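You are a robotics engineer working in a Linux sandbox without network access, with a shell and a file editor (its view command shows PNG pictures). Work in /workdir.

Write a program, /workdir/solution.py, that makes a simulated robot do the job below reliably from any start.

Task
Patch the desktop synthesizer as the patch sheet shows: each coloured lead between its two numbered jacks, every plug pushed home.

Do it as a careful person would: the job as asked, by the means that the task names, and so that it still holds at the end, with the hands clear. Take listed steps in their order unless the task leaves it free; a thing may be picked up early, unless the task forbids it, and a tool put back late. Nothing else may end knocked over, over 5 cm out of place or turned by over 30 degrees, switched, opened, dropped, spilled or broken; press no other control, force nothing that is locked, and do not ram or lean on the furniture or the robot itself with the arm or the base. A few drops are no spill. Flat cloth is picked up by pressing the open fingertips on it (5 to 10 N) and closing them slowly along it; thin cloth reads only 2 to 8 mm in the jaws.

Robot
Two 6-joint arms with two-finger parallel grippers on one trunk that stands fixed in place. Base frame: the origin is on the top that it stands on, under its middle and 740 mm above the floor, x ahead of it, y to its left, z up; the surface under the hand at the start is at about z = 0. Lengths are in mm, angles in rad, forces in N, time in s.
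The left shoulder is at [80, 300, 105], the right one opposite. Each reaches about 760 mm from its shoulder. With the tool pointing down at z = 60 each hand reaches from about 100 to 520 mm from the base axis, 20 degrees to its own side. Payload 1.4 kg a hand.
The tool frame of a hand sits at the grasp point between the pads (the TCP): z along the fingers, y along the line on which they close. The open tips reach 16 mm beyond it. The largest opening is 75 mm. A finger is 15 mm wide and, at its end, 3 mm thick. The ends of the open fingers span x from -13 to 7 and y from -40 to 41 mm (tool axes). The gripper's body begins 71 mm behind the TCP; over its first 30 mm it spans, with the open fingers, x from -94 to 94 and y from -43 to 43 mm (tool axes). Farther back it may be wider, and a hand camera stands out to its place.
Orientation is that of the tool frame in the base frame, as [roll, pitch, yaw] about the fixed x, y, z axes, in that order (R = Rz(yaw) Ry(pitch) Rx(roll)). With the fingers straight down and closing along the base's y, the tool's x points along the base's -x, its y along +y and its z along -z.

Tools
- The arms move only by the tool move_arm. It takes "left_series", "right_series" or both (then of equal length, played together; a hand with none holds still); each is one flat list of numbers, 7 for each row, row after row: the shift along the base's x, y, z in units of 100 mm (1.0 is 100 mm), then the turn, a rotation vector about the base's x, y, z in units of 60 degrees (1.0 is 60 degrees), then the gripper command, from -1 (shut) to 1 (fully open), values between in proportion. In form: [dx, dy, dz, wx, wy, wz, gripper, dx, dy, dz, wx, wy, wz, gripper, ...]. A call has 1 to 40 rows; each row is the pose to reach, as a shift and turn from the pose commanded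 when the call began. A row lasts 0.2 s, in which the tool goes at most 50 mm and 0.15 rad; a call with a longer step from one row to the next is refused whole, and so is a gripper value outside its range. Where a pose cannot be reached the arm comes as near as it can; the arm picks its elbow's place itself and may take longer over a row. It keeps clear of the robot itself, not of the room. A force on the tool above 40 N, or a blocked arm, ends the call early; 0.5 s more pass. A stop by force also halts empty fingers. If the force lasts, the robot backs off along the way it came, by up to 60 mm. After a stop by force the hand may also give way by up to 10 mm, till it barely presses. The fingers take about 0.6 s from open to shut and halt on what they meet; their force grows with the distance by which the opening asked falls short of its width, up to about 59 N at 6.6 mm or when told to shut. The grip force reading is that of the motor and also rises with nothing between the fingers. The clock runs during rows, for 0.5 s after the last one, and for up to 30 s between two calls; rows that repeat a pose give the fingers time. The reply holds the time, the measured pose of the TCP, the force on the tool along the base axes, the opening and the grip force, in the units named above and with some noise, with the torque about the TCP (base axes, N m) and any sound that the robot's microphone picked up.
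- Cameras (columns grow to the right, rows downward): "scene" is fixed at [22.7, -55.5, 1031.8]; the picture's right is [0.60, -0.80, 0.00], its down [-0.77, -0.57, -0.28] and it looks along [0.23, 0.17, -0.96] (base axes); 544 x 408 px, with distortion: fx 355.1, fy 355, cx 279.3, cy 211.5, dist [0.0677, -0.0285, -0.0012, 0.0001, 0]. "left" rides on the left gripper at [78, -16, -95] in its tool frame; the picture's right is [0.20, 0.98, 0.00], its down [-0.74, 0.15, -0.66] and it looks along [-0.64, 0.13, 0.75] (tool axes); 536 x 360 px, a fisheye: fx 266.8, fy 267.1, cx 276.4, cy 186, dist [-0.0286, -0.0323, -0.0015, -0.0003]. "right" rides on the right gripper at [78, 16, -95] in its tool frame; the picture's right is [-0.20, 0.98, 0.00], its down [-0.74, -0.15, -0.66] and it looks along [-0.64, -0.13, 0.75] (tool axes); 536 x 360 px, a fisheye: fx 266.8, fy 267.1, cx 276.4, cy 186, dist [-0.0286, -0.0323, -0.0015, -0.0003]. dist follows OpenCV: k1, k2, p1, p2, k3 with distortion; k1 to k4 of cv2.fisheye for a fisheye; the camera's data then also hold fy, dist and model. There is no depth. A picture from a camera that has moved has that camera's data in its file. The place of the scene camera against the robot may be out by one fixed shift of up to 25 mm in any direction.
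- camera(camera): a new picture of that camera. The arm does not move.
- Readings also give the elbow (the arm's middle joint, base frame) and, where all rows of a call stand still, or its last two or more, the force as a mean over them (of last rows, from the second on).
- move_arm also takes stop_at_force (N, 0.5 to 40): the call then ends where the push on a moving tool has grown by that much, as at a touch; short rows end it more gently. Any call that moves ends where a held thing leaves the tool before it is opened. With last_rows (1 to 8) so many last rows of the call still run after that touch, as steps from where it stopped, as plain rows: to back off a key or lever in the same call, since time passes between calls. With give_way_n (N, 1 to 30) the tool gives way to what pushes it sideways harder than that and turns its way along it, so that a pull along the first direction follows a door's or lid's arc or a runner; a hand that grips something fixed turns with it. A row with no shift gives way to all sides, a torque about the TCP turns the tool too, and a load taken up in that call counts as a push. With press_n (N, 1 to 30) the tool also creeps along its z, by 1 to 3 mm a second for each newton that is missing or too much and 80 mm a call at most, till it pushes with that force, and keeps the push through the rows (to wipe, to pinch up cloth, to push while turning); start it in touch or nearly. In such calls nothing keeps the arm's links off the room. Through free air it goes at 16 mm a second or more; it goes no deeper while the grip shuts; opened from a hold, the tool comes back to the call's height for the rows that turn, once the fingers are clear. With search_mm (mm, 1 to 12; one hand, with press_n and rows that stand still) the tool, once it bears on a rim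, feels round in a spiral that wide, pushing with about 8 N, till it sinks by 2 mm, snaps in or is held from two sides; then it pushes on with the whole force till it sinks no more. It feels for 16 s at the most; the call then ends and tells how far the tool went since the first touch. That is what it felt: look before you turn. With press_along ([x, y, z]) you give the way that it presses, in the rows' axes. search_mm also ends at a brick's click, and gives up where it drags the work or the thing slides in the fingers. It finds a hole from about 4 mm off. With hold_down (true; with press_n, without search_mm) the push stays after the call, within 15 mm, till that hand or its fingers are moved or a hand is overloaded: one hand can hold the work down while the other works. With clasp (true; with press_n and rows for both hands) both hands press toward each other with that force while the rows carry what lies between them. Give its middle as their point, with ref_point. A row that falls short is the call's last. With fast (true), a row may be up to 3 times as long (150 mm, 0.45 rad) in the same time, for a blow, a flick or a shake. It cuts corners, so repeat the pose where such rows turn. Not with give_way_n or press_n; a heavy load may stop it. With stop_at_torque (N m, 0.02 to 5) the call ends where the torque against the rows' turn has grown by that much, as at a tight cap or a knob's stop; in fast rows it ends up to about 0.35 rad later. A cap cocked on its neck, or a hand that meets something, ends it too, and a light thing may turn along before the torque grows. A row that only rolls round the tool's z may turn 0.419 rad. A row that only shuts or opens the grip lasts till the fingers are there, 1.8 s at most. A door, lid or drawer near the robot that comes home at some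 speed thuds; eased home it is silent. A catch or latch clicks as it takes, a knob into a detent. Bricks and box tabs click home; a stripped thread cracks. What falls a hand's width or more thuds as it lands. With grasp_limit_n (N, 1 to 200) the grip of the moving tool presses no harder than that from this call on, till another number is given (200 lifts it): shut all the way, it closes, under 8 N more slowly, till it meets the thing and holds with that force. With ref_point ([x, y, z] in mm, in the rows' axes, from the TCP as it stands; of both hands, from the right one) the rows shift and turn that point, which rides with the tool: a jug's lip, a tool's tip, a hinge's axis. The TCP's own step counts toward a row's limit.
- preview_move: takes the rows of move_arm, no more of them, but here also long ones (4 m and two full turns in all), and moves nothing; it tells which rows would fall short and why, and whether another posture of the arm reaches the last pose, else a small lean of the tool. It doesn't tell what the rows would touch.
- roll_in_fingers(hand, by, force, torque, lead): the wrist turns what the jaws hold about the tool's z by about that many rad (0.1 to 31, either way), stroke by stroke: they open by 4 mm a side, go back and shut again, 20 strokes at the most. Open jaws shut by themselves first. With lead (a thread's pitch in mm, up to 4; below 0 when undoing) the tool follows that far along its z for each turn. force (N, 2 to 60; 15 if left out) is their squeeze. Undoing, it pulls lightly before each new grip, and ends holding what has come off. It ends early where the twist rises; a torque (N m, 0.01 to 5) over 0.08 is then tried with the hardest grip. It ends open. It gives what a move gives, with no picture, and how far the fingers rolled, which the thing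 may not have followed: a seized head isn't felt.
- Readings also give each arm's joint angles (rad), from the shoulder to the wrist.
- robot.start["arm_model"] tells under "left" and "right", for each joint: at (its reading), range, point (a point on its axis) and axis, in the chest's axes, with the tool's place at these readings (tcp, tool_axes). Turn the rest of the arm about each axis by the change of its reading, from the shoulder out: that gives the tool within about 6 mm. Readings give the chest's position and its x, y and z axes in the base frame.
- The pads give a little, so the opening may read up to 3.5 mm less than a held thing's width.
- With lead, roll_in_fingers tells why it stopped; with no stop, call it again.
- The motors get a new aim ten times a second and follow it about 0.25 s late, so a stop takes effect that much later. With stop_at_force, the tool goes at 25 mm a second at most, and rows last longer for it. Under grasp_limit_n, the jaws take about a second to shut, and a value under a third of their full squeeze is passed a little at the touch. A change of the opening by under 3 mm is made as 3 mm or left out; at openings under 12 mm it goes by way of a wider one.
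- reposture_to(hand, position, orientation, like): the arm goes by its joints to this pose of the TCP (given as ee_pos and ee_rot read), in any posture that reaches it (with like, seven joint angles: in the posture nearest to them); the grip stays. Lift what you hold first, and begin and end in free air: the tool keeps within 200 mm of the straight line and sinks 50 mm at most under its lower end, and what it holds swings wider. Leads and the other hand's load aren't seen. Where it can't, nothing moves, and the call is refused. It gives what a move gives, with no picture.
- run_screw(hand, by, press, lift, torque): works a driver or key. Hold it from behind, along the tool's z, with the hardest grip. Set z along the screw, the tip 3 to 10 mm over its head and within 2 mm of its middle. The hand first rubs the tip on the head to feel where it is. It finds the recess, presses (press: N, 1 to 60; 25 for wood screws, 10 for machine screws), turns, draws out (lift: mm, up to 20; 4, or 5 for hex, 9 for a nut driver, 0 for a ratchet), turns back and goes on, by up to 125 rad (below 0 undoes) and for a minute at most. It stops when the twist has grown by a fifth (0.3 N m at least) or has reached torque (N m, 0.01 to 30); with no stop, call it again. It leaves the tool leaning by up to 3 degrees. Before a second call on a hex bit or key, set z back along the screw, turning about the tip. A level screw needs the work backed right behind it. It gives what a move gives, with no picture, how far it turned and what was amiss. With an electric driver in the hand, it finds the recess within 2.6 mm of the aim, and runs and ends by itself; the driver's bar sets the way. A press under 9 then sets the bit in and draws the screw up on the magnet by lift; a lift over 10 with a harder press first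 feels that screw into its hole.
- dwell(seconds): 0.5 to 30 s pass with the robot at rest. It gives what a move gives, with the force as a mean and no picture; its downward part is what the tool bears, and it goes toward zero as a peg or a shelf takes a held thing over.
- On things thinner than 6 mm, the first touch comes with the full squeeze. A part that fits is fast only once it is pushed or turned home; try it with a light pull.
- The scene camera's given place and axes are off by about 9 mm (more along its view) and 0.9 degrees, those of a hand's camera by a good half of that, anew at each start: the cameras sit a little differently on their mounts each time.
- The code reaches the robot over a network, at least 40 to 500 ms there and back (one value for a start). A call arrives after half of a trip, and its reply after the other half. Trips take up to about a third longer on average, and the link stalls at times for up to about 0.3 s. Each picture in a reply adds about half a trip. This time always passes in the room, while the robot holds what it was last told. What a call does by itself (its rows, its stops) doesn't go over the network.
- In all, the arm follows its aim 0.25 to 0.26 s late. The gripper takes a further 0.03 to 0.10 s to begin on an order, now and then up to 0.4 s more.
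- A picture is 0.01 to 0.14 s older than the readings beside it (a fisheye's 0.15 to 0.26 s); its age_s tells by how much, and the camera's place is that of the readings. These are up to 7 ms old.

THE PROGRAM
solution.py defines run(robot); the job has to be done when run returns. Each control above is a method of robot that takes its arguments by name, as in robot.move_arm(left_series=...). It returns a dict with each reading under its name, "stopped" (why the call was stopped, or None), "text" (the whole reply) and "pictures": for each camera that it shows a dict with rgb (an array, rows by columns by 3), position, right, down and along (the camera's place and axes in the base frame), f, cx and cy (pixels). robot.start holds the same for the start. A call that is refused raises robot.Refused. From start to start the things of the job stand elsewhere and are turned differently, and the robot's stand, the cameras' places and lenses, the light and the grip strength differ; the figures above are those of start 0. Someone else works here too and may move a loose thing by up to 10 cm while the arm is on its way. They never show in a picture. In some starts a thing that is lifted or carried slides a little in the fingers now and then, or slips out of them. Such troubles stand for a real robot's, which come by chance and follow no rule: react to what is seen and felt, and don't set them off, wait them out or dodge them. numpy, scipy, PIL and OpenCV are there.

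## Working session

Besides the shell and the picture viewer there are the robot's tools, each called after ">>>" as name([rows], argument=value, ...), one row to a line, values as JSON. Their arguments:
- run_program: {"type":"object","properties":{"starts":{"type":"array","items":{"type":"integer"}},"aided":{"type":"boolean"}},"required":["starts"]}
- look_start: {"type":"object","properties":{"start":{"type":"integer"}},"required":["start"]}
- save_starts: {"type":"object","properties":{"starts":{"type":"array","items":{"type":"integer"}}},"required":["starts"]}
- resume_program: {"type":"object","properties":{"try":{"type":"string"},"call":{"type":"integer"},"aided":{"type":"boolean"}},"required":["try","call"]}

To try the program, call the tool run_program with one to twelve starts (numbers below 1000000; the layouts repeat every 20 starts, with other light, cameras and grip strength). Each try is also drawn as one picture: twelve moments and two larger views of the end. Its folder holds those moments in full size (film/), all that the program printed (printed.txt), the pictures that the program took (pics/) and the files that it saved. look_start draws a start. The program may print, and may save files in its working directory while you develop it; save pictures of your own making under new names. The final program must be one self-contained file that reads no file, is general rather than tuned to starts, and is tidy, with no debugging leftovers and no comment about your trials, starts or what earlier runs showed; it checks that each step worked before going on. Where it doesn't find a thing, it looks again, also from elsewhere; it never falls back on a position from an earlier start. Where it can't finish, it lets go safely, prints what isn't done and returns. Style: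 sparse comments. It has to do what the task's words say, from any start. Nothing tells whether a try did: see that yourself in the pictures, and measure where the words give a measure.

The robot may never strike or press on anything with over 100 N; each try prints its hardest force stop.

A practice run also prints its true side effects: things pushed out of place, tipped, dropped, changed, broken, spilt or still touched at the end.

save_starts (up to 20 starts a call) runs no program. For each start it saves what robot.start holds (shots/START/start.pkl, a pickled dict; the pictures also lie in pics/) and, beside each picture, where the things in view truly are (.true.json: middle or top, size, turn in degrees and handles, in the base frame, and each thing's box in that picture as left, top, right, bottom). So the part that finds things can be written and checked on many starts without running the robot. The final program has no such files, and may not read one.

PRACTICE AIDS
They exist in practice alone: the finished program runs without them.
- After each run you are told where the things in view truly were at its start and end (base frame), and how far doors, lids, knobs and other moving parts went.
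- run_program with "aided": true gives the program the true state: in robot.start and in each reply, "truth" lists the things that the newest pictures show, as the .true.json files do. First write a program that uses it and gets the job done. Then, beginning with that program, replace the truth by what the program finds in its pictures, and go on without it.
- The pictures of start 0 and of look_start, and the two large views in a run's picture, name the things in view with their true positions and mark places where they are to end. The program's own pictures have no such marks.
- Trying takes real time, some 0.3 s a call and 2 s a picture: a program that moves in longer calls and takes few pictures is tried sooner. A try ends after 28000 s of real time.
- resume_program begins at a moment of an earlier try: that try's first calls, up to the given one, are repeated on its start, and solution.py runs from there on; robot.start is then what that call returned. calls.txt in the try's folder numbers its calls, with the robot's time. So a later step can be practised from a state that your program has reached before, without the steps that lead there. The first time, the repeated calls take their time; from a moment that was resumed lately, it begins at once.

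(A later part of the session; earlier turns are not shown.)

>>> run_program(starts=[99,100,101,102,103,104,105,106,107,108,109,110], aided=true)

```text
start 99: the program ran to its end; ended at 1100 s after 762 calls; force stops 0; side effects: none; picture: runs/026_start99/film.png
truly, at the start (base frame, mm): red patch lead middle [374.0, 415.0, 11.0]; red patch plug middle [210.0, 425.0, 15.0], turned 90.0 degrees; red patch plug middle [285.0, 399.0, 15.0], turned 90.0 degrees; yellow patch lead middle [374.0, 357.0, 11.0]; yellow patch plug middle [210.0, 367.0, 15.0], turned 90.0 degrees; yellow patch plug middle [285.0, 341.0, 15.0], turned 90.0 degrees; green patch lead middle [374.0, 299.0, 11.0]; green patch plug middle [210.0, 309.0, 15.0], turned 90.0 degrees; green patch plug middle [285.0, 283.0, 15.0], turned 90.0 degrees; blue patch lead middle [374.0, 241.0, 11.0]; blue patch plug middle [210.0, 251.0, 15.0], turned 90.0 degrees; blue patch plug middle [285.0, 225.0, 15.0], turned 90.0 degrees; orange patch lead middle [374.0, -245.0, 11.0]; orange patch plug middle [210.0, -235.0, 15.0], turned 90.0 degrees; orange patch plug middle [285.0, -261.0, 15.0], turned 90.0 degrees; purple patch lead middle [374.0, -315.0, 11.0]
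truly, at the end (base frame, mm): red patch lead middle [329.0, 171.0, 150.0]; red patch plug middle [297.0, 107.0, 56.0], turned 42.0 degrees; red patch plug middle [297.0, 149.0, 56.0], turned 96.0 degrees; yellow patch lead middle [273.0, 158.0, 145.0]; yellow patch plug middle [243.0, 65.0, 56.0], turned 95.0 degrees; yellow patch plug middle [243.0, 149.0, 56.0], turned 96.0 degrees; green patch lead middle [305.0, 96.0, 130.0]; green patch plug middle [297.0, -19.0, 56.0], turned 116.0 degrees; green patch plug middle [243.0, 107.0, 56.0], turned 111.0 degrees; blue patch lead middle [285.0, 13.0, 158.0]; blue patch plug middle [243.0, -19.0, 56.0], turned 132.0 degrees; blue patch plug middle [243.0, 23.0, 56.0], turned 112.0 degrees; orange patch lead middle [336.0, -89.0, 140.0]; orange patch plug middle [243.0, -61.0, 56.0], turned 66.0 degrees; orange patch plug middle [297.0, -103.0, 56.0], turned -124.0 degrees; purple patch lead middle [306.0, -11.0, 149.0]

start 100: the program ran to its end; ended at 1110 s after 718 calls; force stops 0; side effects: none; picture: runs/026_start100/film.png
truly, at the start (base frame, mm): red patch lead middle [424.0, 465.0, 11.0]; red patch plug middle [260.0, 475.0, 15.0], turned 90.0 degrees; red patch plug middle [335.0, 449.0, 15.0], turned 90.0 degrees; yellow patch lead middle [424.0, 407.0, 11.0]; yellow patch plug middle [260.0, 417.0, 15.0], turned 90.0 degrees; yellow patch plug middle [335.0, 391.0, 15.0], turned 90.0 degrees; green patch lead middle [424.0, 349.0, 11.0]; green patch plug middle [260.0, 359.0, 15.0], turned 90.0 degrees; green patch plug middle [335.0, 333.0, 15.0], turned 90.0 degrees; blue patch lead middle [424.0, 291.0, 11.0]; blue patch plug middle [260.0, 301.0, 15.0], turned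 90.0 degrees; blue patch plug middle [335.0, 275.0, 15.0], turned 90.0 degrees; orange patch lead middle [424.0, -195.0, 11.0]; orange patch plug middle [260.0, -185.0, 15.0], turned 90.0 degrees; orange patch plug middle [335.0, -211.0, 15.0], turned 90.0 degrees; purple patch lead middle [424.0, -265.0, 11.0]
truly, at the end (base frame, mm): red patch lead middle [382.0, 228.0, 144.0]; red patch plug middle [347.0, 157.0, 56.0], turned 61.0 degrees; red patch plug middle [347.0, 199.0, 56.0], turned 113.0 degrees; yellow patch lead middle [424.0, 406.0, 11.0]; yellow patch plug middle [261.0, 419.0, 15.0], turned 87.0 degrees; green patch lead middle [354.0, 146.0, 131.0]; green patch plug middle [347.0, 31.0, 57.0], turned 116.0 degrees; green patch plug middle [293.0, 157.0, 56.0], turned 114.0 degrees; blue patch lead middle [197.0, 96.0, 81.0]; blue patch plug middle [293.0, 73.0, 56.0], turned 112.0 degrees; orange patch lead middle [385.0, -47.0, 145.0]; orange patch plug middle [293.0, -11.0, 57.0], turned 83.0 degrees; orange patch plug middle [347.0, -53.0, 56.0], turned 139.0 degrees; purple patch lead middle [355.0, 39.0, 151.0]; purple patch plug middle [293.0, -53.0, 56.0], turned 66.0 degrees; purple patch plug middle [347.0, 115.0, 56.0], turned 148.0 degrees
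[866] SETBACK blue 13 its plug is not where it seemed
[908] SETBACK blue 13 its plug was not found
[935] SETBACK blue 13 its plug lies out of reach
[964] SETBACK blue 13 its plug lies out of reach
[993] SETBACK blue 13 its plug lies out of reach
[1021] SETBACK blue 13 its plug lies out of reach
[1067] SETBACK blue 13 its plug was not found
[1094] SETBACK blue 13 its plug lies out of reach
Not done: cap
Not done: the yellow lead is not home in jack 9
Not done: the yellow lead is not home in jack 11
Not done: the blue lead is not home in jack 13

start 101: the program ran to its end; ended at 1217 s after 772 calls; force stops 0; side effects: none; picture: runs/026_start101/film.png
truly, at the start (base frame, mm): red patch lead middle [374.0, 415.0, 11.0]; red patch plug middle [210.0, 425.0, 15.0], turned 90.0 degrees; red patch plug middle [285.0, 399.0, 15.0], turned 90.0 degrees; yellow patch lead middle [374.0, 357.0, 11.0]; yellow patch plug middle [210.0, 367.0, 15.0], turned 90.0 degrees; yellow patch plug middle [285.0, 341.0, 15.0], turned 90.0 degrees; green patch lead middle [374.0, 299.0, 11.0]; green patch plug middle [210.0, 309.0, 15.0], turned 90.0 degrees; green patch plug middle [285.0, 283.0, 15.0], turned 90.0 degrees; blue patch lead middle [374.0, 241.0, 11.0]; blue patch plug middle [210.0, 251.0, 15.0], turned 90.0 degrees; blue patch plug middle [285.0, 225.0, 15.0], turned 90.0 degrees; orange patch lead middle [374.0, -245.0, 11.0]; orange patch plug middle [210.0, -235.0, 15.0], turned 90.0 degrees; orange patch plug middle [285.0, -261.0, 15.0], turned 90.0 degrees; purple patch lead middle [374.0, -315.0, 11.0]
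truly, at the end (base frame, mm): red patch lead middle [331.0, 182.0, 139.0]; red patch plug middle [297.0, 107.0, 56.0], turned 60.0 degrees; red patch plug middle [297.0, 149.0, 56.0], turned 96.0 degrees; yellow patch lead middle [272.0, 159.0, 145.0]; yellow patch plug middle [243.0, 65.0, 56.0], turned 78.0 degrees; yellow patch plug middle [243.0, 149.0, 56.0], turned 94.0 degrees; green patch lead middle [304.0, 96.0, 129.0]; green patch plug middle [297.0, -19.0, 56.0], turned 104.0 degrees; green patch plug middle [243.0, 107.0, 56.0], turned 114.0 degrees; blue patch lead middle [288.0, 5.0, 156.0]; blue patch plug middle [243.0, -19.0, 56.0], turned 130.0 degrees; blue patch plug middle [243.0, 23.0, 56.0], turned 112.0 degrees; orange patch lead middle [336.0, -98.0, 143.0]; orange patch plug middle [243.0, -61.0, 56.0], turned 67.0 degrees; orange patch plug middle [297.0, -103.0, 56.0], turned 158.0 degrees; purple patch lead middle [307.0, -10.0, 148.0]

start 102: the program ran to its end; ended at 1378 s after 863 calls; force stops 1, the hardest at 40 N; side effects: none; picture: runs/026_start102/film.png
truly, at the start (base frame, mm): red patch lead middle [367.0, 516.0, 11.0]; red patch plug middle [203.0, 524.0, 15.0], turned 91.0 degrees; red patch plug middle [278.0, 499.0, 15.0], turned 91.0 degrees; yellow patch lead middle [368.0, 458.0, 11.0]; yellow patch plug middle [204.0, 466.0, 15.0], turned 91.0 degrees; yellow patch plug middle [279.0, 441.0, 15.0], turned 91.0 degrees; green patch lead middle [369.0, 400.0, 11.0]; green patch plug middle [204.0, 408.0, 15.0], turned 91.0 degrees; green patch plug middle [280.0, 383.0, 15.0], turned 91.0 degrees; blue patch lead middle [369.0, 343.0, 11.0]; blue patch plug middle [205.0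, 350.0, 15.0], turned 91.0 degrees; blue patch plug middle [281.0, 325.0, 15.0], turned 91.0 degrees; orange patch lead middle [374.0, -145.0, 11.0]; orange patch plug middle [210.0, -135.0, 15.0], turned 90.0 degrees; orange patch plug middle [285.0, -161.0, 15.0], turned 90.0 degrees; purple patch lead middle [374.0, -215.0, 11.0]
truly, at the end (base frame, mm): red patch lead middle [337.0, 243.0, 160.0]; red patch plug middle [297.0, 207.0, 56.0], turned 61.0 degrees; red patch plug middle [297.0, 249.0, 56.0], turned 113.0 degrees; yellow patch lead middle [274.0, 259.0, 143.0]; yellow patch plug middle [243.0, 165.0, 56.0], turned 95.0 degrees; yellow patch plug middle [243.0, 249.0, 56.0], turned 98.0 degrees; green patch lead middle [306.0, 194.0, 132.0]; green patch plug middle [297.0, 81.0, 56.0], turned 78.0 degrees; green patch plug middle [243.0, 207.0, 56.0], turned 91.0 degrees; blue patch lead middle [281.0, 166.0, 126.0]; blue patch plug middle [243.0, 81.0, 56.0], turned 106.0 degrees; blue patch plug middle [243.0, 123.0, 56.0], turned 94.0 degrees; orange patch lead middle [334.0, 0.0, 145.0]; orange patch plug middle [243.0, 39.0, 56.0], turned 65.0 degrees; orange patch plug middle [297.0, -3.0, 56.0], turned 140.0 degrees; purple patch lead middle [310.0, 88.0, 147.0]
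[329] SETBACK green 5 the grasp missed
[843] SETBACK white 8 the pin did not find the jack's mouth

start 103: the program ran to its end; ended at 1061 s after 774 calls; force stops 0; side effects: none; picture: runs/026_start103/film.png
truly, at the start (base frame, mm): red patch lead middle [374.0, 365.0, 11.0]; red patch plug middle [210.0, 375.0, 15.0], turned 90.0 degrees; red patch plug middle [285.0, 349.0, 15.0], turned 90.0 degrees; yellow patch lead middle [374.0, 307.0, 11.0]; yellow patch plug middle [210.0, 317.0, 15.0], turned 90.0 degrees; yellow patch plug middle [285.0, 291.0, 15.0], turned 90.0 degrees; green patch lead middle [374.0, 249.0, 11.0]; green patch plug middle [210.0, 259.0, 15.0], turned 90.0 degrees; green patch plug middle [285.0, 233.0, 15.0], turned 90.0 degrees; blue patch lead middle [374.0, 191.0, 11.0]; blue patch plug middle [210.0, 201.0, 15.0], turned 90.0 degrees; blue patch plug middle [285.0, 175.0, 15.0], turned 90.0 degrees; orange patch lead middle [374.0, -295.0, 11.0]; orange patch plug middle [210.0, -285.0, 15.0], turned 90.0 degrees; orange patch plug middle [285.0, -311.0, 15.0], turned 90.0 degrees; purple patch lead middle [374.0, -365.0, 11.0]
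truly, at the end (base frame, mm): red patch lead middle [328.0, 88.0, 167.0]; red patch plug middle [297.0, 57.0, 56.0], turned 63.0 degrees; red patch plug middle [297.0, 99.0, 56.0], turned 98.0 degrees; yellow patch lead middle [269.0, 112.0, 145.0]; yellow patch plug middle [243.0, 15.0, 56.0], turned 114.0 degrees; yellow patch plug middle [243.0, 99.0, 56.0], turned 116.0 degrees; green patch lead middle [302.0, 43.0, 139.0]; green patch plug middle [297.0, -69.0, 57.0], turned 99.0 degrees; green patch plug middle [243.0, 57.0, 56.0], turned 115.0 degrees; blue patch lead middle [280.0, 15.0, 133.0]; blue patch plug middle [243.0, -69.0, 56.0], turned 96.0 degrees; blue patch plug middle [243.0, -27.0, 56.0], turned 115.0 degrees; orange patch lead middle [333.0, -148.0, 148.0]; orange patch plug middle [243.0, -111.0, 56.0], turned 84.0 degrees; orange patch plug middle [297.0, -153.0, 56.0], turned 141.0 degrees; purple patch lead middle [304.0, -58.0, 151.0]

start 104: the program ran to its end; ended at 949 s after 760 calls; force stops 0; side effects: none; picture: runs/026_start104/film.png
truly, at the start (base frame, mm): red patch lead middle [424.0, 515.0, 11.0]; red patch plug middle [260.0, 525.0, 15.0], turned 90.0 degrees; red patch plug middle [335.0, 499.0, 15.0], turned 90.0 degrees; yellow patch lead middle [424.0, 457.0, 11.0]; yellow patch plug middle [260.0, 467.0, 15.0], turned 90.0 degrees; yellow patch plug middle [335.0, 441.0, 15.0], turned 90.0 degrees; green patch lead middle [424.0, 399.0, 11.0]; green patch plug middle [260.0, 409.0, 15.0], turned 90.0 degrees; green patch plug middle [335.0, 383.0, 15.0], turned 90.0 degrees; blue patch lead middle [424.0, 341.0, 11.0]; blue patch plug middle [260.0, 351.0, 15.0], turned 90.0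 degrees; blue patch plug middle [335.0, 325.0, 15.0], turned 90.0 degrees; orange patch lead middle [424.0, -145.0, 11.0]; orange patch plug middle [260.0, -135.0, 15.0], turned 90.0 degrees; orange patch plug middle [335.0, -161.0, 15.0], turned 90.0 degrees; purple patch lead middle [424.0, -215.0, 11.0]
truly, at the end (base frame, mm): red patch lead middle [383.0, 280.0, 139.0]; red patch plug middle [347.0, 207.0, 56.0], turned 60.0 degrees; red patch plug middle [347.0, 249.0, 56.0], turned 92.0 degrees; yellow patch lead middle [325.0, 259.0, 143.0]; yellow patch plug middle [293.0, 165.0, 56.0], turned 112.0 degrees; yellow patch plug middle [293.0, 249.0, 56.0], turned 95.0 degrees; green patch lead middle [355.0, 195.0, 129.0]; green patch plug middle [347.0, 81.0, 56.0], turned 98.0 degrees; green patch plug middle [293.0, 207.0, 56.0], turned 94.0 degrees; blue patch lead middle [341.0, 105.0, 155.0]; blue patch plug middle [293.0, 81.0, 56.0], turned 149.0 degrees; blue patch plug middle [293.0, 123.0, 56.0], turned 111.0 degrees; orange patch lead middle [387.0, 2.0, 141.0]; orange patch plug middle [293.0, 39.0, 56.0], turned 68.0 degrees; orange patch plug middle [347.0, -3.0, 56.0], turned 140.0 degrees; purple patch lead middle [360.0, 90.0, 147.0]

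start 105: the program ran to its end; ended at 1289 s after 835 calls; force stops 0; side effects: none; picture: runs/026_start105/film.png
truly, at the start (base frame, mm): red patch lead middle [424.0, 415.0, 11.0]; red patch plug middle [260.0, 425.0, 15.0], turned 90.0 degrees; red patch plug middle [335.0, 399.0, 15.0], turned 90.0 degrees; yellow patch lead middle [424.0, 357.0, 11.0]; yellow patch plug middle [260.0, 367.0, 15.0], turned 90.0 degrees; yellow patch plug middle [335.0, 341.0, 15.0], turned 90.0 degrees; green patch lead middle [424.0, 299.0, 11.0]; green patch plug middle [260.0, 309.0, 15.0], turned 90.0 degrees; green patch plug middle [335.0, 283.0, 15.0], turned 90.0 degrees; blue patch lead middle [424.0, 241.0, 11.0]; blue patch plug middle [260.0, 251.0, 15.0], turned 90.0 degrees; blue patch plug middle [335.0, 225.0, 15.0], turned 90.0 degrees; orange patch lead middle [424.0, -245.0, 11.0]; orange patch plug middle [260.0, -235.0, 15.0], turned 90.0 degrees; orange patch plug middle [335.0, -261.0, 15.0], turned 90.0 degrees; purple patch lead middle [424.0, -315.0, 11.0]
truly, at the end (base frame, mm): red patch lead middle [383.0, 183.0, 136.0]; red patch plug middle [347.0, 107.0, 56.0], turned 80.0 degrees; red patch plug middle [347.0, 149.0, 56.0], turned 111.0 degrees; yellow patch lead middle [318.0, 165.0, 143.0]; yellow patch plug middle [293.0, 65.0, 56.0], turned 121.0 degrees; yellow patch plug middle [293.0, 149.0, 56.0], turned 112.0 degrees; green patch lead middle [353.0, 96.0, 127.0]; green patch plug middle [347.0, -19.0, 56.0], turned 115.0 degrees; green patch plug middle [293.0, 107.0, 56.0], turned 98.0 degrees; blue patch lead middle [336.0, 54.0, 134.0]; blue patch plug middle [293.0, -19.0, 56.0], turned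 151.0 degrees; blue patch plug middle [293.0, 23.0, 56.0], turned 112.0 degrees; orange patch lead middle [384.0, -79.0, 140.0]; orange patch plug middle [293.0, -61.0, 56.0], turned 85.0 degrees; orange patch plug middle [347.0, -103.0, 56.0], turned -96.0 degrees; purple patch lead middle [348.0, -11.0, 155.0]
[197] SETBACK red 2 the grasp missed

start 106: the program ran to its end; ended at 1013 s after 787 calls; force stops 0; side effects: none; picture: runs/026_start106/film.png
truly, at the start (base frame, mm): red patch lead middle [374.0, 365.0, 11.0]; red patch plug middle [210.0, 375.0, 15.0], turned 90.0 degrees; red patch plug middle [285.0, 349.0, 15.0], turned 90.0 degrees; yellow patch lead middle [374.0, 307.0, 11.0]; yellow patch plug middle [210.0, 317.0, 15.0], turned 90.0 degrees; yellow patch plug middle [285.0, 291.0, 15.0], turned 90.0 degrees; green patch lead middle [374.0, 249.0, 11.0]; green patch plug middle [210.0, 259.0, 15.0], turned 90.0 degrees; green patch plug middle [285.0, 233.0, 15.0], turned 90.0 degrees; blue patch lead middle [374.0, 191.0, 11.0]; blue patch plug middle [210.0, 201.0, 15.0], turned 90.0 degrees; blue patch plug middle [285.0, 175.0, 15.0], turned 90.0 degrees; orange patch lead middle [374.0, -295.0, 11.0]; orange patch plug middle [210.0, -285.0, 15.0], turned 90.0 degrees; orange patch plug middle [285.0, -311.0, 15.0], turned 90.0 degrees; purple patch lead middle [374.0, -365.0, 11.0]
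truly, at the end (base frame, mm): red patch lead middle [324.0, 82.0, 171.0]; red patch plug middle [297.0, 57.0, 56.0], turned 61.0 degrees; red patch plug middle [297.0, 99.0, 56.0], turned 95.0 degrees; yellow patch lead middle [266.0, 114.0, 144.0]; yellow patch plug middle [243.0, 15.0, 56.0], turned 105.0 degrees; yellow patch plug middle [243.0, 99.0, 56.0], turned 96.0 degrees; green patch lead middle [305.0, 42.0, 135.0]; green patch plug middle [297.0, -69.0, 56.0], turned 98.0 degrees; green patch plug middle [243.0, 57.0, 56.0], turned 95.0 degrees; blue patch lead middle [279.0, 13.0, 136.0]; blue patch plug middle [243.0, -69.0, 56.0], turned 131.0 degrees; blue patch plug middle [243.0, -27.0, 56.0], turned 113.0 degrees; orange patch lead middle [336.0, -147.0, 143.0]; orange patch plug middle [243.0, -111.0, 57.0], turned 66.0 degrees; orange patch plug middle [297.0, -153.0, 56.0], turned 138.0 degrees; purple patch lead middle [304.0, -59.0, 150.0]

start 107: the program ran to its end; ended at 1098 s after 870 calls; force stops 0; side effects: none; picture: runs/026_start107/film.png
truly, at the start (base frame, mm): red patch lead middle [424.0, 465.0, 11.0]; red patch plug middle [260.0, 475.0, 15.0], turned 90.0 degrees; red patch plug middle [335.0, 449.0, 15.0], turned 90.0 degrees; yellow patch lead middle [424.0, 407.0, 11.0]; yellow patch plug middle [260.0, 417.0, 15.0], turned 90.0 degrees; yellow patch plug middle [335.0, 391.0, 15.0], turned 90.0 degrees; green patch lead middle [424.0, 349.0, 11.0]; green patch plug middle [260.0, 359.0, 15.0], turned 90.0 degrees; green patch plug middle [335.0, 333.0, 15.0], turned 90.0 degrees; blue patch lead middle [424.0, 291.0, 11.0]; blue patch plug middle [260.0, 301.0, 15.0], turned 90.0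 degrees; blue patch plug middle [335.0, 275.0, 15.0], turned 90.0 degrees; orange patch lead middle [424.0, -195.0, 11.0]; orange patch plug middle [260.0, -185.0, 15.0], turned 90.0 degrees; orange patch plug middle [335.0, -211.0, 15.0], turned 90.0 degrees; purple patch lead middle [424.0, -265.0, 11.0]
truly, at the end (base frame, mm): red patch lead middle [341.0, 220.0, 130.0]; red patch plug middle [313.0, 139.0, 56.0], turned 67.0 degrees; red patch plug middle [308.0, 181.0, 56.0], turned 104.0 degrees; yellow patch lead middle [226.0, 123.0, 59.0]; yellow patch plug middle [81.0, 169.0, 7.0], turned 71.0 degrees; yellow patch plug middle [254.0, 174.0, 56.0], turned 119.0 degrees; green patch lead middle [327.0, 127.0, 116.0]; green patch plug middle [331.0, 15.0, 56.0], turned 108.0 degrees; green patch plug middle [260.0, 132.0, 56.0], turned 120.0 degrees; blue patch lead middle [322.0, 57.0, 136.0]; blue patch plug middle [277.0, 7.0, 56.0], turned 141.0 degrees; blue patch plug middle [271.0, 49.0, 56.0], turned 119.0 degrees; orange patch lead middle [379.0, -58.0, 144.0]; orange patch plug middle [283.0, -34.0, 56.0], turned 91.0 degrees; orange patch plug middle [342.0, -69.0, 56.0], turned 165.0 degrees; purple patch lead middle [348.0, 25.0, 130.0]
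[888] SETBACK yellow 11 the plug sits badly in the fingers
[914] SETBACK yellow 11 the grasp missed
[940] SETBACK yellow 11 the grasp missed
[965] SETBACK yellow 11 the grasp missed
[985] SETBACK yellow 11 its plug is not where it seemed
[1000] SETBACK yellow 11 its plug is not where it seemed
[1045] SETBACK yellow 11 its plug was not found
[1084] SETBACK yellow 11 the arm was stopped on its way
Not done: cap
Not done: the yellow lead is not home in jack 11

start 108: the program ran to its end; ended at 928 s after 751 calls; force stops 1, the hardest at 40 N; side effects: none; picture: runs/026_start108/film.png
truly, at the start (base frame, mm): red patch lead middle [374.0, 415.0, 11.0]; red patch plug middle [210.0, 425.0, 15.0], turned 90.0 degrees; red patch plug middle [285.0, 399.0, 15.0], turned 90.0 degrees; yellow patch lead middle [374.0, 357.0, 11.0]; yellow patch plug middle [210.0, 367.0, 15.0], turned 90.0 degrees; yellow patch plug middle [285.0, 341.0, 15.0], turned 90.0 degrees; green patch lead middle [374.0, 299.0, 11.0]; green patch plug middle [210.0, 309.0, 15.0], turned 90.0 degrees; green patch plug middle [285.0, 283.0, 15.0], turned 90.0 degrees; blue patch lead middle [374.0, 241.0, 11.0]; blue patch plug middle [210.0, 251.0, 15.0], turned 90.0 degrees; blue patch plug middle [285.0, 225.0, 15.0], turned 90.0 degrees; orange patch lead middle [374.0, -245.0, 11.0]; orange patch plug middle [210.0, -235.0, 15.0], turned 90.0 degrees; orange patch plug middle [285.0, -261.0, 15.0], turned 90.0 degrees; purple patch lead middle [374.0, -315.0, 11.0]
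truly, at the end (base frame, mm): red patch lead middle [332.0, 180.0, 141.0]; red patch plug middle [297.0, 107.0, 56.0], turned 59.0 degrees; red patch plug middle [297.0, 149.0, 56.0], turned 93.0 degrees; yellow patch lead middle [270.0, 159.0, 147.0]; yellow patch plug middle [243.0, 65.0, 56.0], turned 78.0 degrees; yellow patch plug middle [243.0, 149.0, 56.0], turned 95.0 degrees; green patch lead middle [304.0, 96.0, 130.0]; green patch plug middle [297.0, -19.0, 56.0], turned 99.0 degrees; green patch plug middle [243.0, 107.0, 56.0], turned 113.0 degrees; blue patch lead middle [274.0, 56.0, 138.0]; blue patch plug middle [243.0, -19.0, 56.0], turned 151.0 degrees; blue patch plug middle [243.0, 23.0, 56.0], turned 113.0 degrees; orange patch lead middle [336.0, -93.0, 145.0]; orange patch plug middle [243.0, -61.0, 56.0], turned 85.0 degrees; orange patch plug middle [297.0, -103.0, 56.0], turned 156.0 degrees; purple patch lead middle [304.0, -10.0, 150.0]

start 109: the program ran to its end; ended at 971 s after 809 calls; force stops 0; side effects: none; picture: runs/026_start109/film.png
truly, at the start (base frame, mm): red patch lead middle [374.0, 415.0, 11.0]; red patch plug middle [210.0, 425.0, 15.0], turned 90.0 degrees; red patch plug middle [285.0, 399.0, 15.0], turned 90.0 degrees; yellow patch lead middle [374.0, 357.0, 11.0]; yellow patch plug middle [210.0, 367.0, 15.0], turned 90.0 degrees; yellow patch plug middle [285.0, 341.0, 15.0], turned 90.0 degrees; green patch lead middle [374.0, 299.0, 11.0]; green patch plug middle [210.0, 309.0, 15.0], turned 90.0 degrees; green patch plug middle [285.0, 283.0, 15.0], turned 90.0 degrees; blue patch lead middle [374.0, 241.0, 11.0]; blue patch plug middle [210.0, 251.0, 15.0], turned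 90.0 degrees; blue patch plug middle [285.0, 225.0, 15.0], turned 90.0 degrees; orange patch lead middle [374.0, -245.0, 11.0]; orange patch plug middle [210.0, -235.0, 15.0], turned 90.0 degrees; orange patch plug middle [285.0, -261.0, 15.0], turned 90.0 degrees; purple patch lead middle [374.0, -315.0, 11.0]
truly, at the end (base frame, mm): red patch lead middle [330.0, 172.0, 134.0]; red patch plug middle [297.0, 107.0, 56.0], turned 60.0 degrees; red patch plug middle [297.0, 149.0, 56.0], turned 93.0 degrees; yellow patch lead middle [265.0, 156.0, 140.0]; yellow patch plug middle [243.0, 65.0, 56.0], turned 62.0 degrees; yellow patch plug middle [243.0, 149.0, 56.0], turned 113.0 degrees; green patch lead middle [303.0, 95.0, 131.0]; green patch plug middle [297.0, -19.0, 56.0], turned 107.0 degrees; green patch plug middle [243.0, 107.0, 56.0], turned 111.0 degrees; blue patch lead middle [288.0, 25.0, 150.0]; blue patch plug middle [243.0, -19.0, 56.0], turned 147.0 degrees; blue patch plug middle [243.0, 23.0, 56.0], turned 112.0 degrees; orange patch lead middle [332.0, -99.0, 149.0]; orange patch plug middle [243.0, -61.0, 56.0], turned 85.0 degrees; orange patch plug middle [297.0, -103.0, 56.0], turned 142.0 degrees; purple patch lead middle [304.0, -8.0, 151.0]

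start 110: the program ran to its end; ended at 1103 s after 792 calls; force stops 1, the hardest at 40 N; side effects: none; picture: runs/026_start110/film.png
truly, at the start (base frame, mm): red patch lead middle [374.0, 315.0, 11.0]; red patch plug middle [210.0, 325.0, 15.0], turned 90.0 degrees; red patch plug middle [285.0, 299.0, 15.0], turned 90.0 degrees; yellow patch lead middle [374.0, 257.0, 11.0]; yellow patch plug middle [210.0, 267.0, 15.0], turned 90.0 degrees; yellow patch plug middle [285.0, 241.0, 15.0], turned 90.0 degrees; green patch lead middle [374.0, 199.0, 11.0]; green patch plug middle [210.0, 209.0, 15.0], turned 90.0 degrees; green patch plug middle [285.0, 183.0, 15.0], turned 90.0 degrees; blue patch lead middle [374.0, 141.0, 11.0]; blue patch plug middle [210.0, 151.0, 15.0], turned 90.0 degrees; blue patch plug middle [285.0, 125.0, 15.0], turned 90.0 degrees; orange patch lead middle [374.0, -345.0, 11.0]; orange patch plug middle [210.0, -335.0, 15.0], turned 90.0 degrees; orange patch plug middle [285.0, -361.0, 15.0], turned 90.0 degrees; purple patch lead middle [374.0, -415.0, 11.0]
truly, at the end (base frame, mm): red patch lead middle [331.0, 44.0, 159.0]; red patch plug middle [297.0, 7.0, 56.0], turned 78.0 degrees; red patch plug middle [297.0, 49.0, 56.0], turned 115.0 degrees; yellow patch lead middle [264.0, 62.0, 148.0]; yellow patch plug middle [243.0, -35.0, 56.0], turned 114.0 degrees; yellow patch plug middle [243.0, 49.0, 56.0], turned 117.0 degrees; green patch lead middle [302.0, -8.0, 136.0]; green patch plug middle [297.0, -119.0, 56.0], turned 88.0 degrees; green patch plug middle [243.0, 7.0, 56.0], turned 111.0 degrees; blue patch lead middle [280.0, -35.0, 131.0]; blue patch plug middle [243.0, -119.0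, 56.0], turned 82.0 degrees; blue patch plug middle [243.0, -77.0, 56.0], turned 116.0 degrees; orange patch lead middle [333.0, -199.0, 147.0]; orange patch plug middle [243.0, -161.0, 56.0], turned 84.0 degrees; orange patch plug middle [297.0, -203.0, 56.0], turned 149.0 degrees; purple patch lead middle [304.0, -108.0, 151.0]
[175] SETBACK red 2 the grasp missed
```

```bash
cd /workdir && ls && wc -l p1_core.py p2_vision.py p3_job.py
```

```text
__pycache__
a1.py
a2.py
a3.py
a4.py
a5.py
a6.py
build.py
cl.py
dbg.py
dips.py
dp.py
final_023.py
fk.py
fp.py
hk.py
kin.py
ld.py
lg.sh
lib.py
lint.py
m1.py
m2.py
m3.py
mont.py
mvd.py
off.py
old_p1_018.py
old_p1_019.py
old_p1_021.py
old_p1_022.py
old_p1_023.py
old_p1_024.py
old_p1_025.py
old_p2_017.py
old_p2_018.py
old_p2_019.py
old_p2_021.py
old_p2_022.py
old_p2_023.py
old_p2_024.py
old_p2_025.py
old_p3_013.py
old_p3_014.py
old_p3_017.py
old_p3_018.py
old_p3_019.py
old_p3_021.py
old_p3_022.py
old_p3_023.py
old_p3_024.py
old_p3_025.py
p1_core.py
p2_vision.py
p3_job.py
pics
pk.py
runs
s3.py
sc.py
sets.pkl
sh.py
shots
show.py
solution.py
sp.py
src.py
start0
t1.py
t_ins.py
t_let.py
t_see.py
tl.py
tr.py
v
wd.py
x1.py
x2.py
x3.py
z.py
zz.py
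  358 p1_core.py
  470 p2_vision.py
  903 p3_job.py
 1731 total
```

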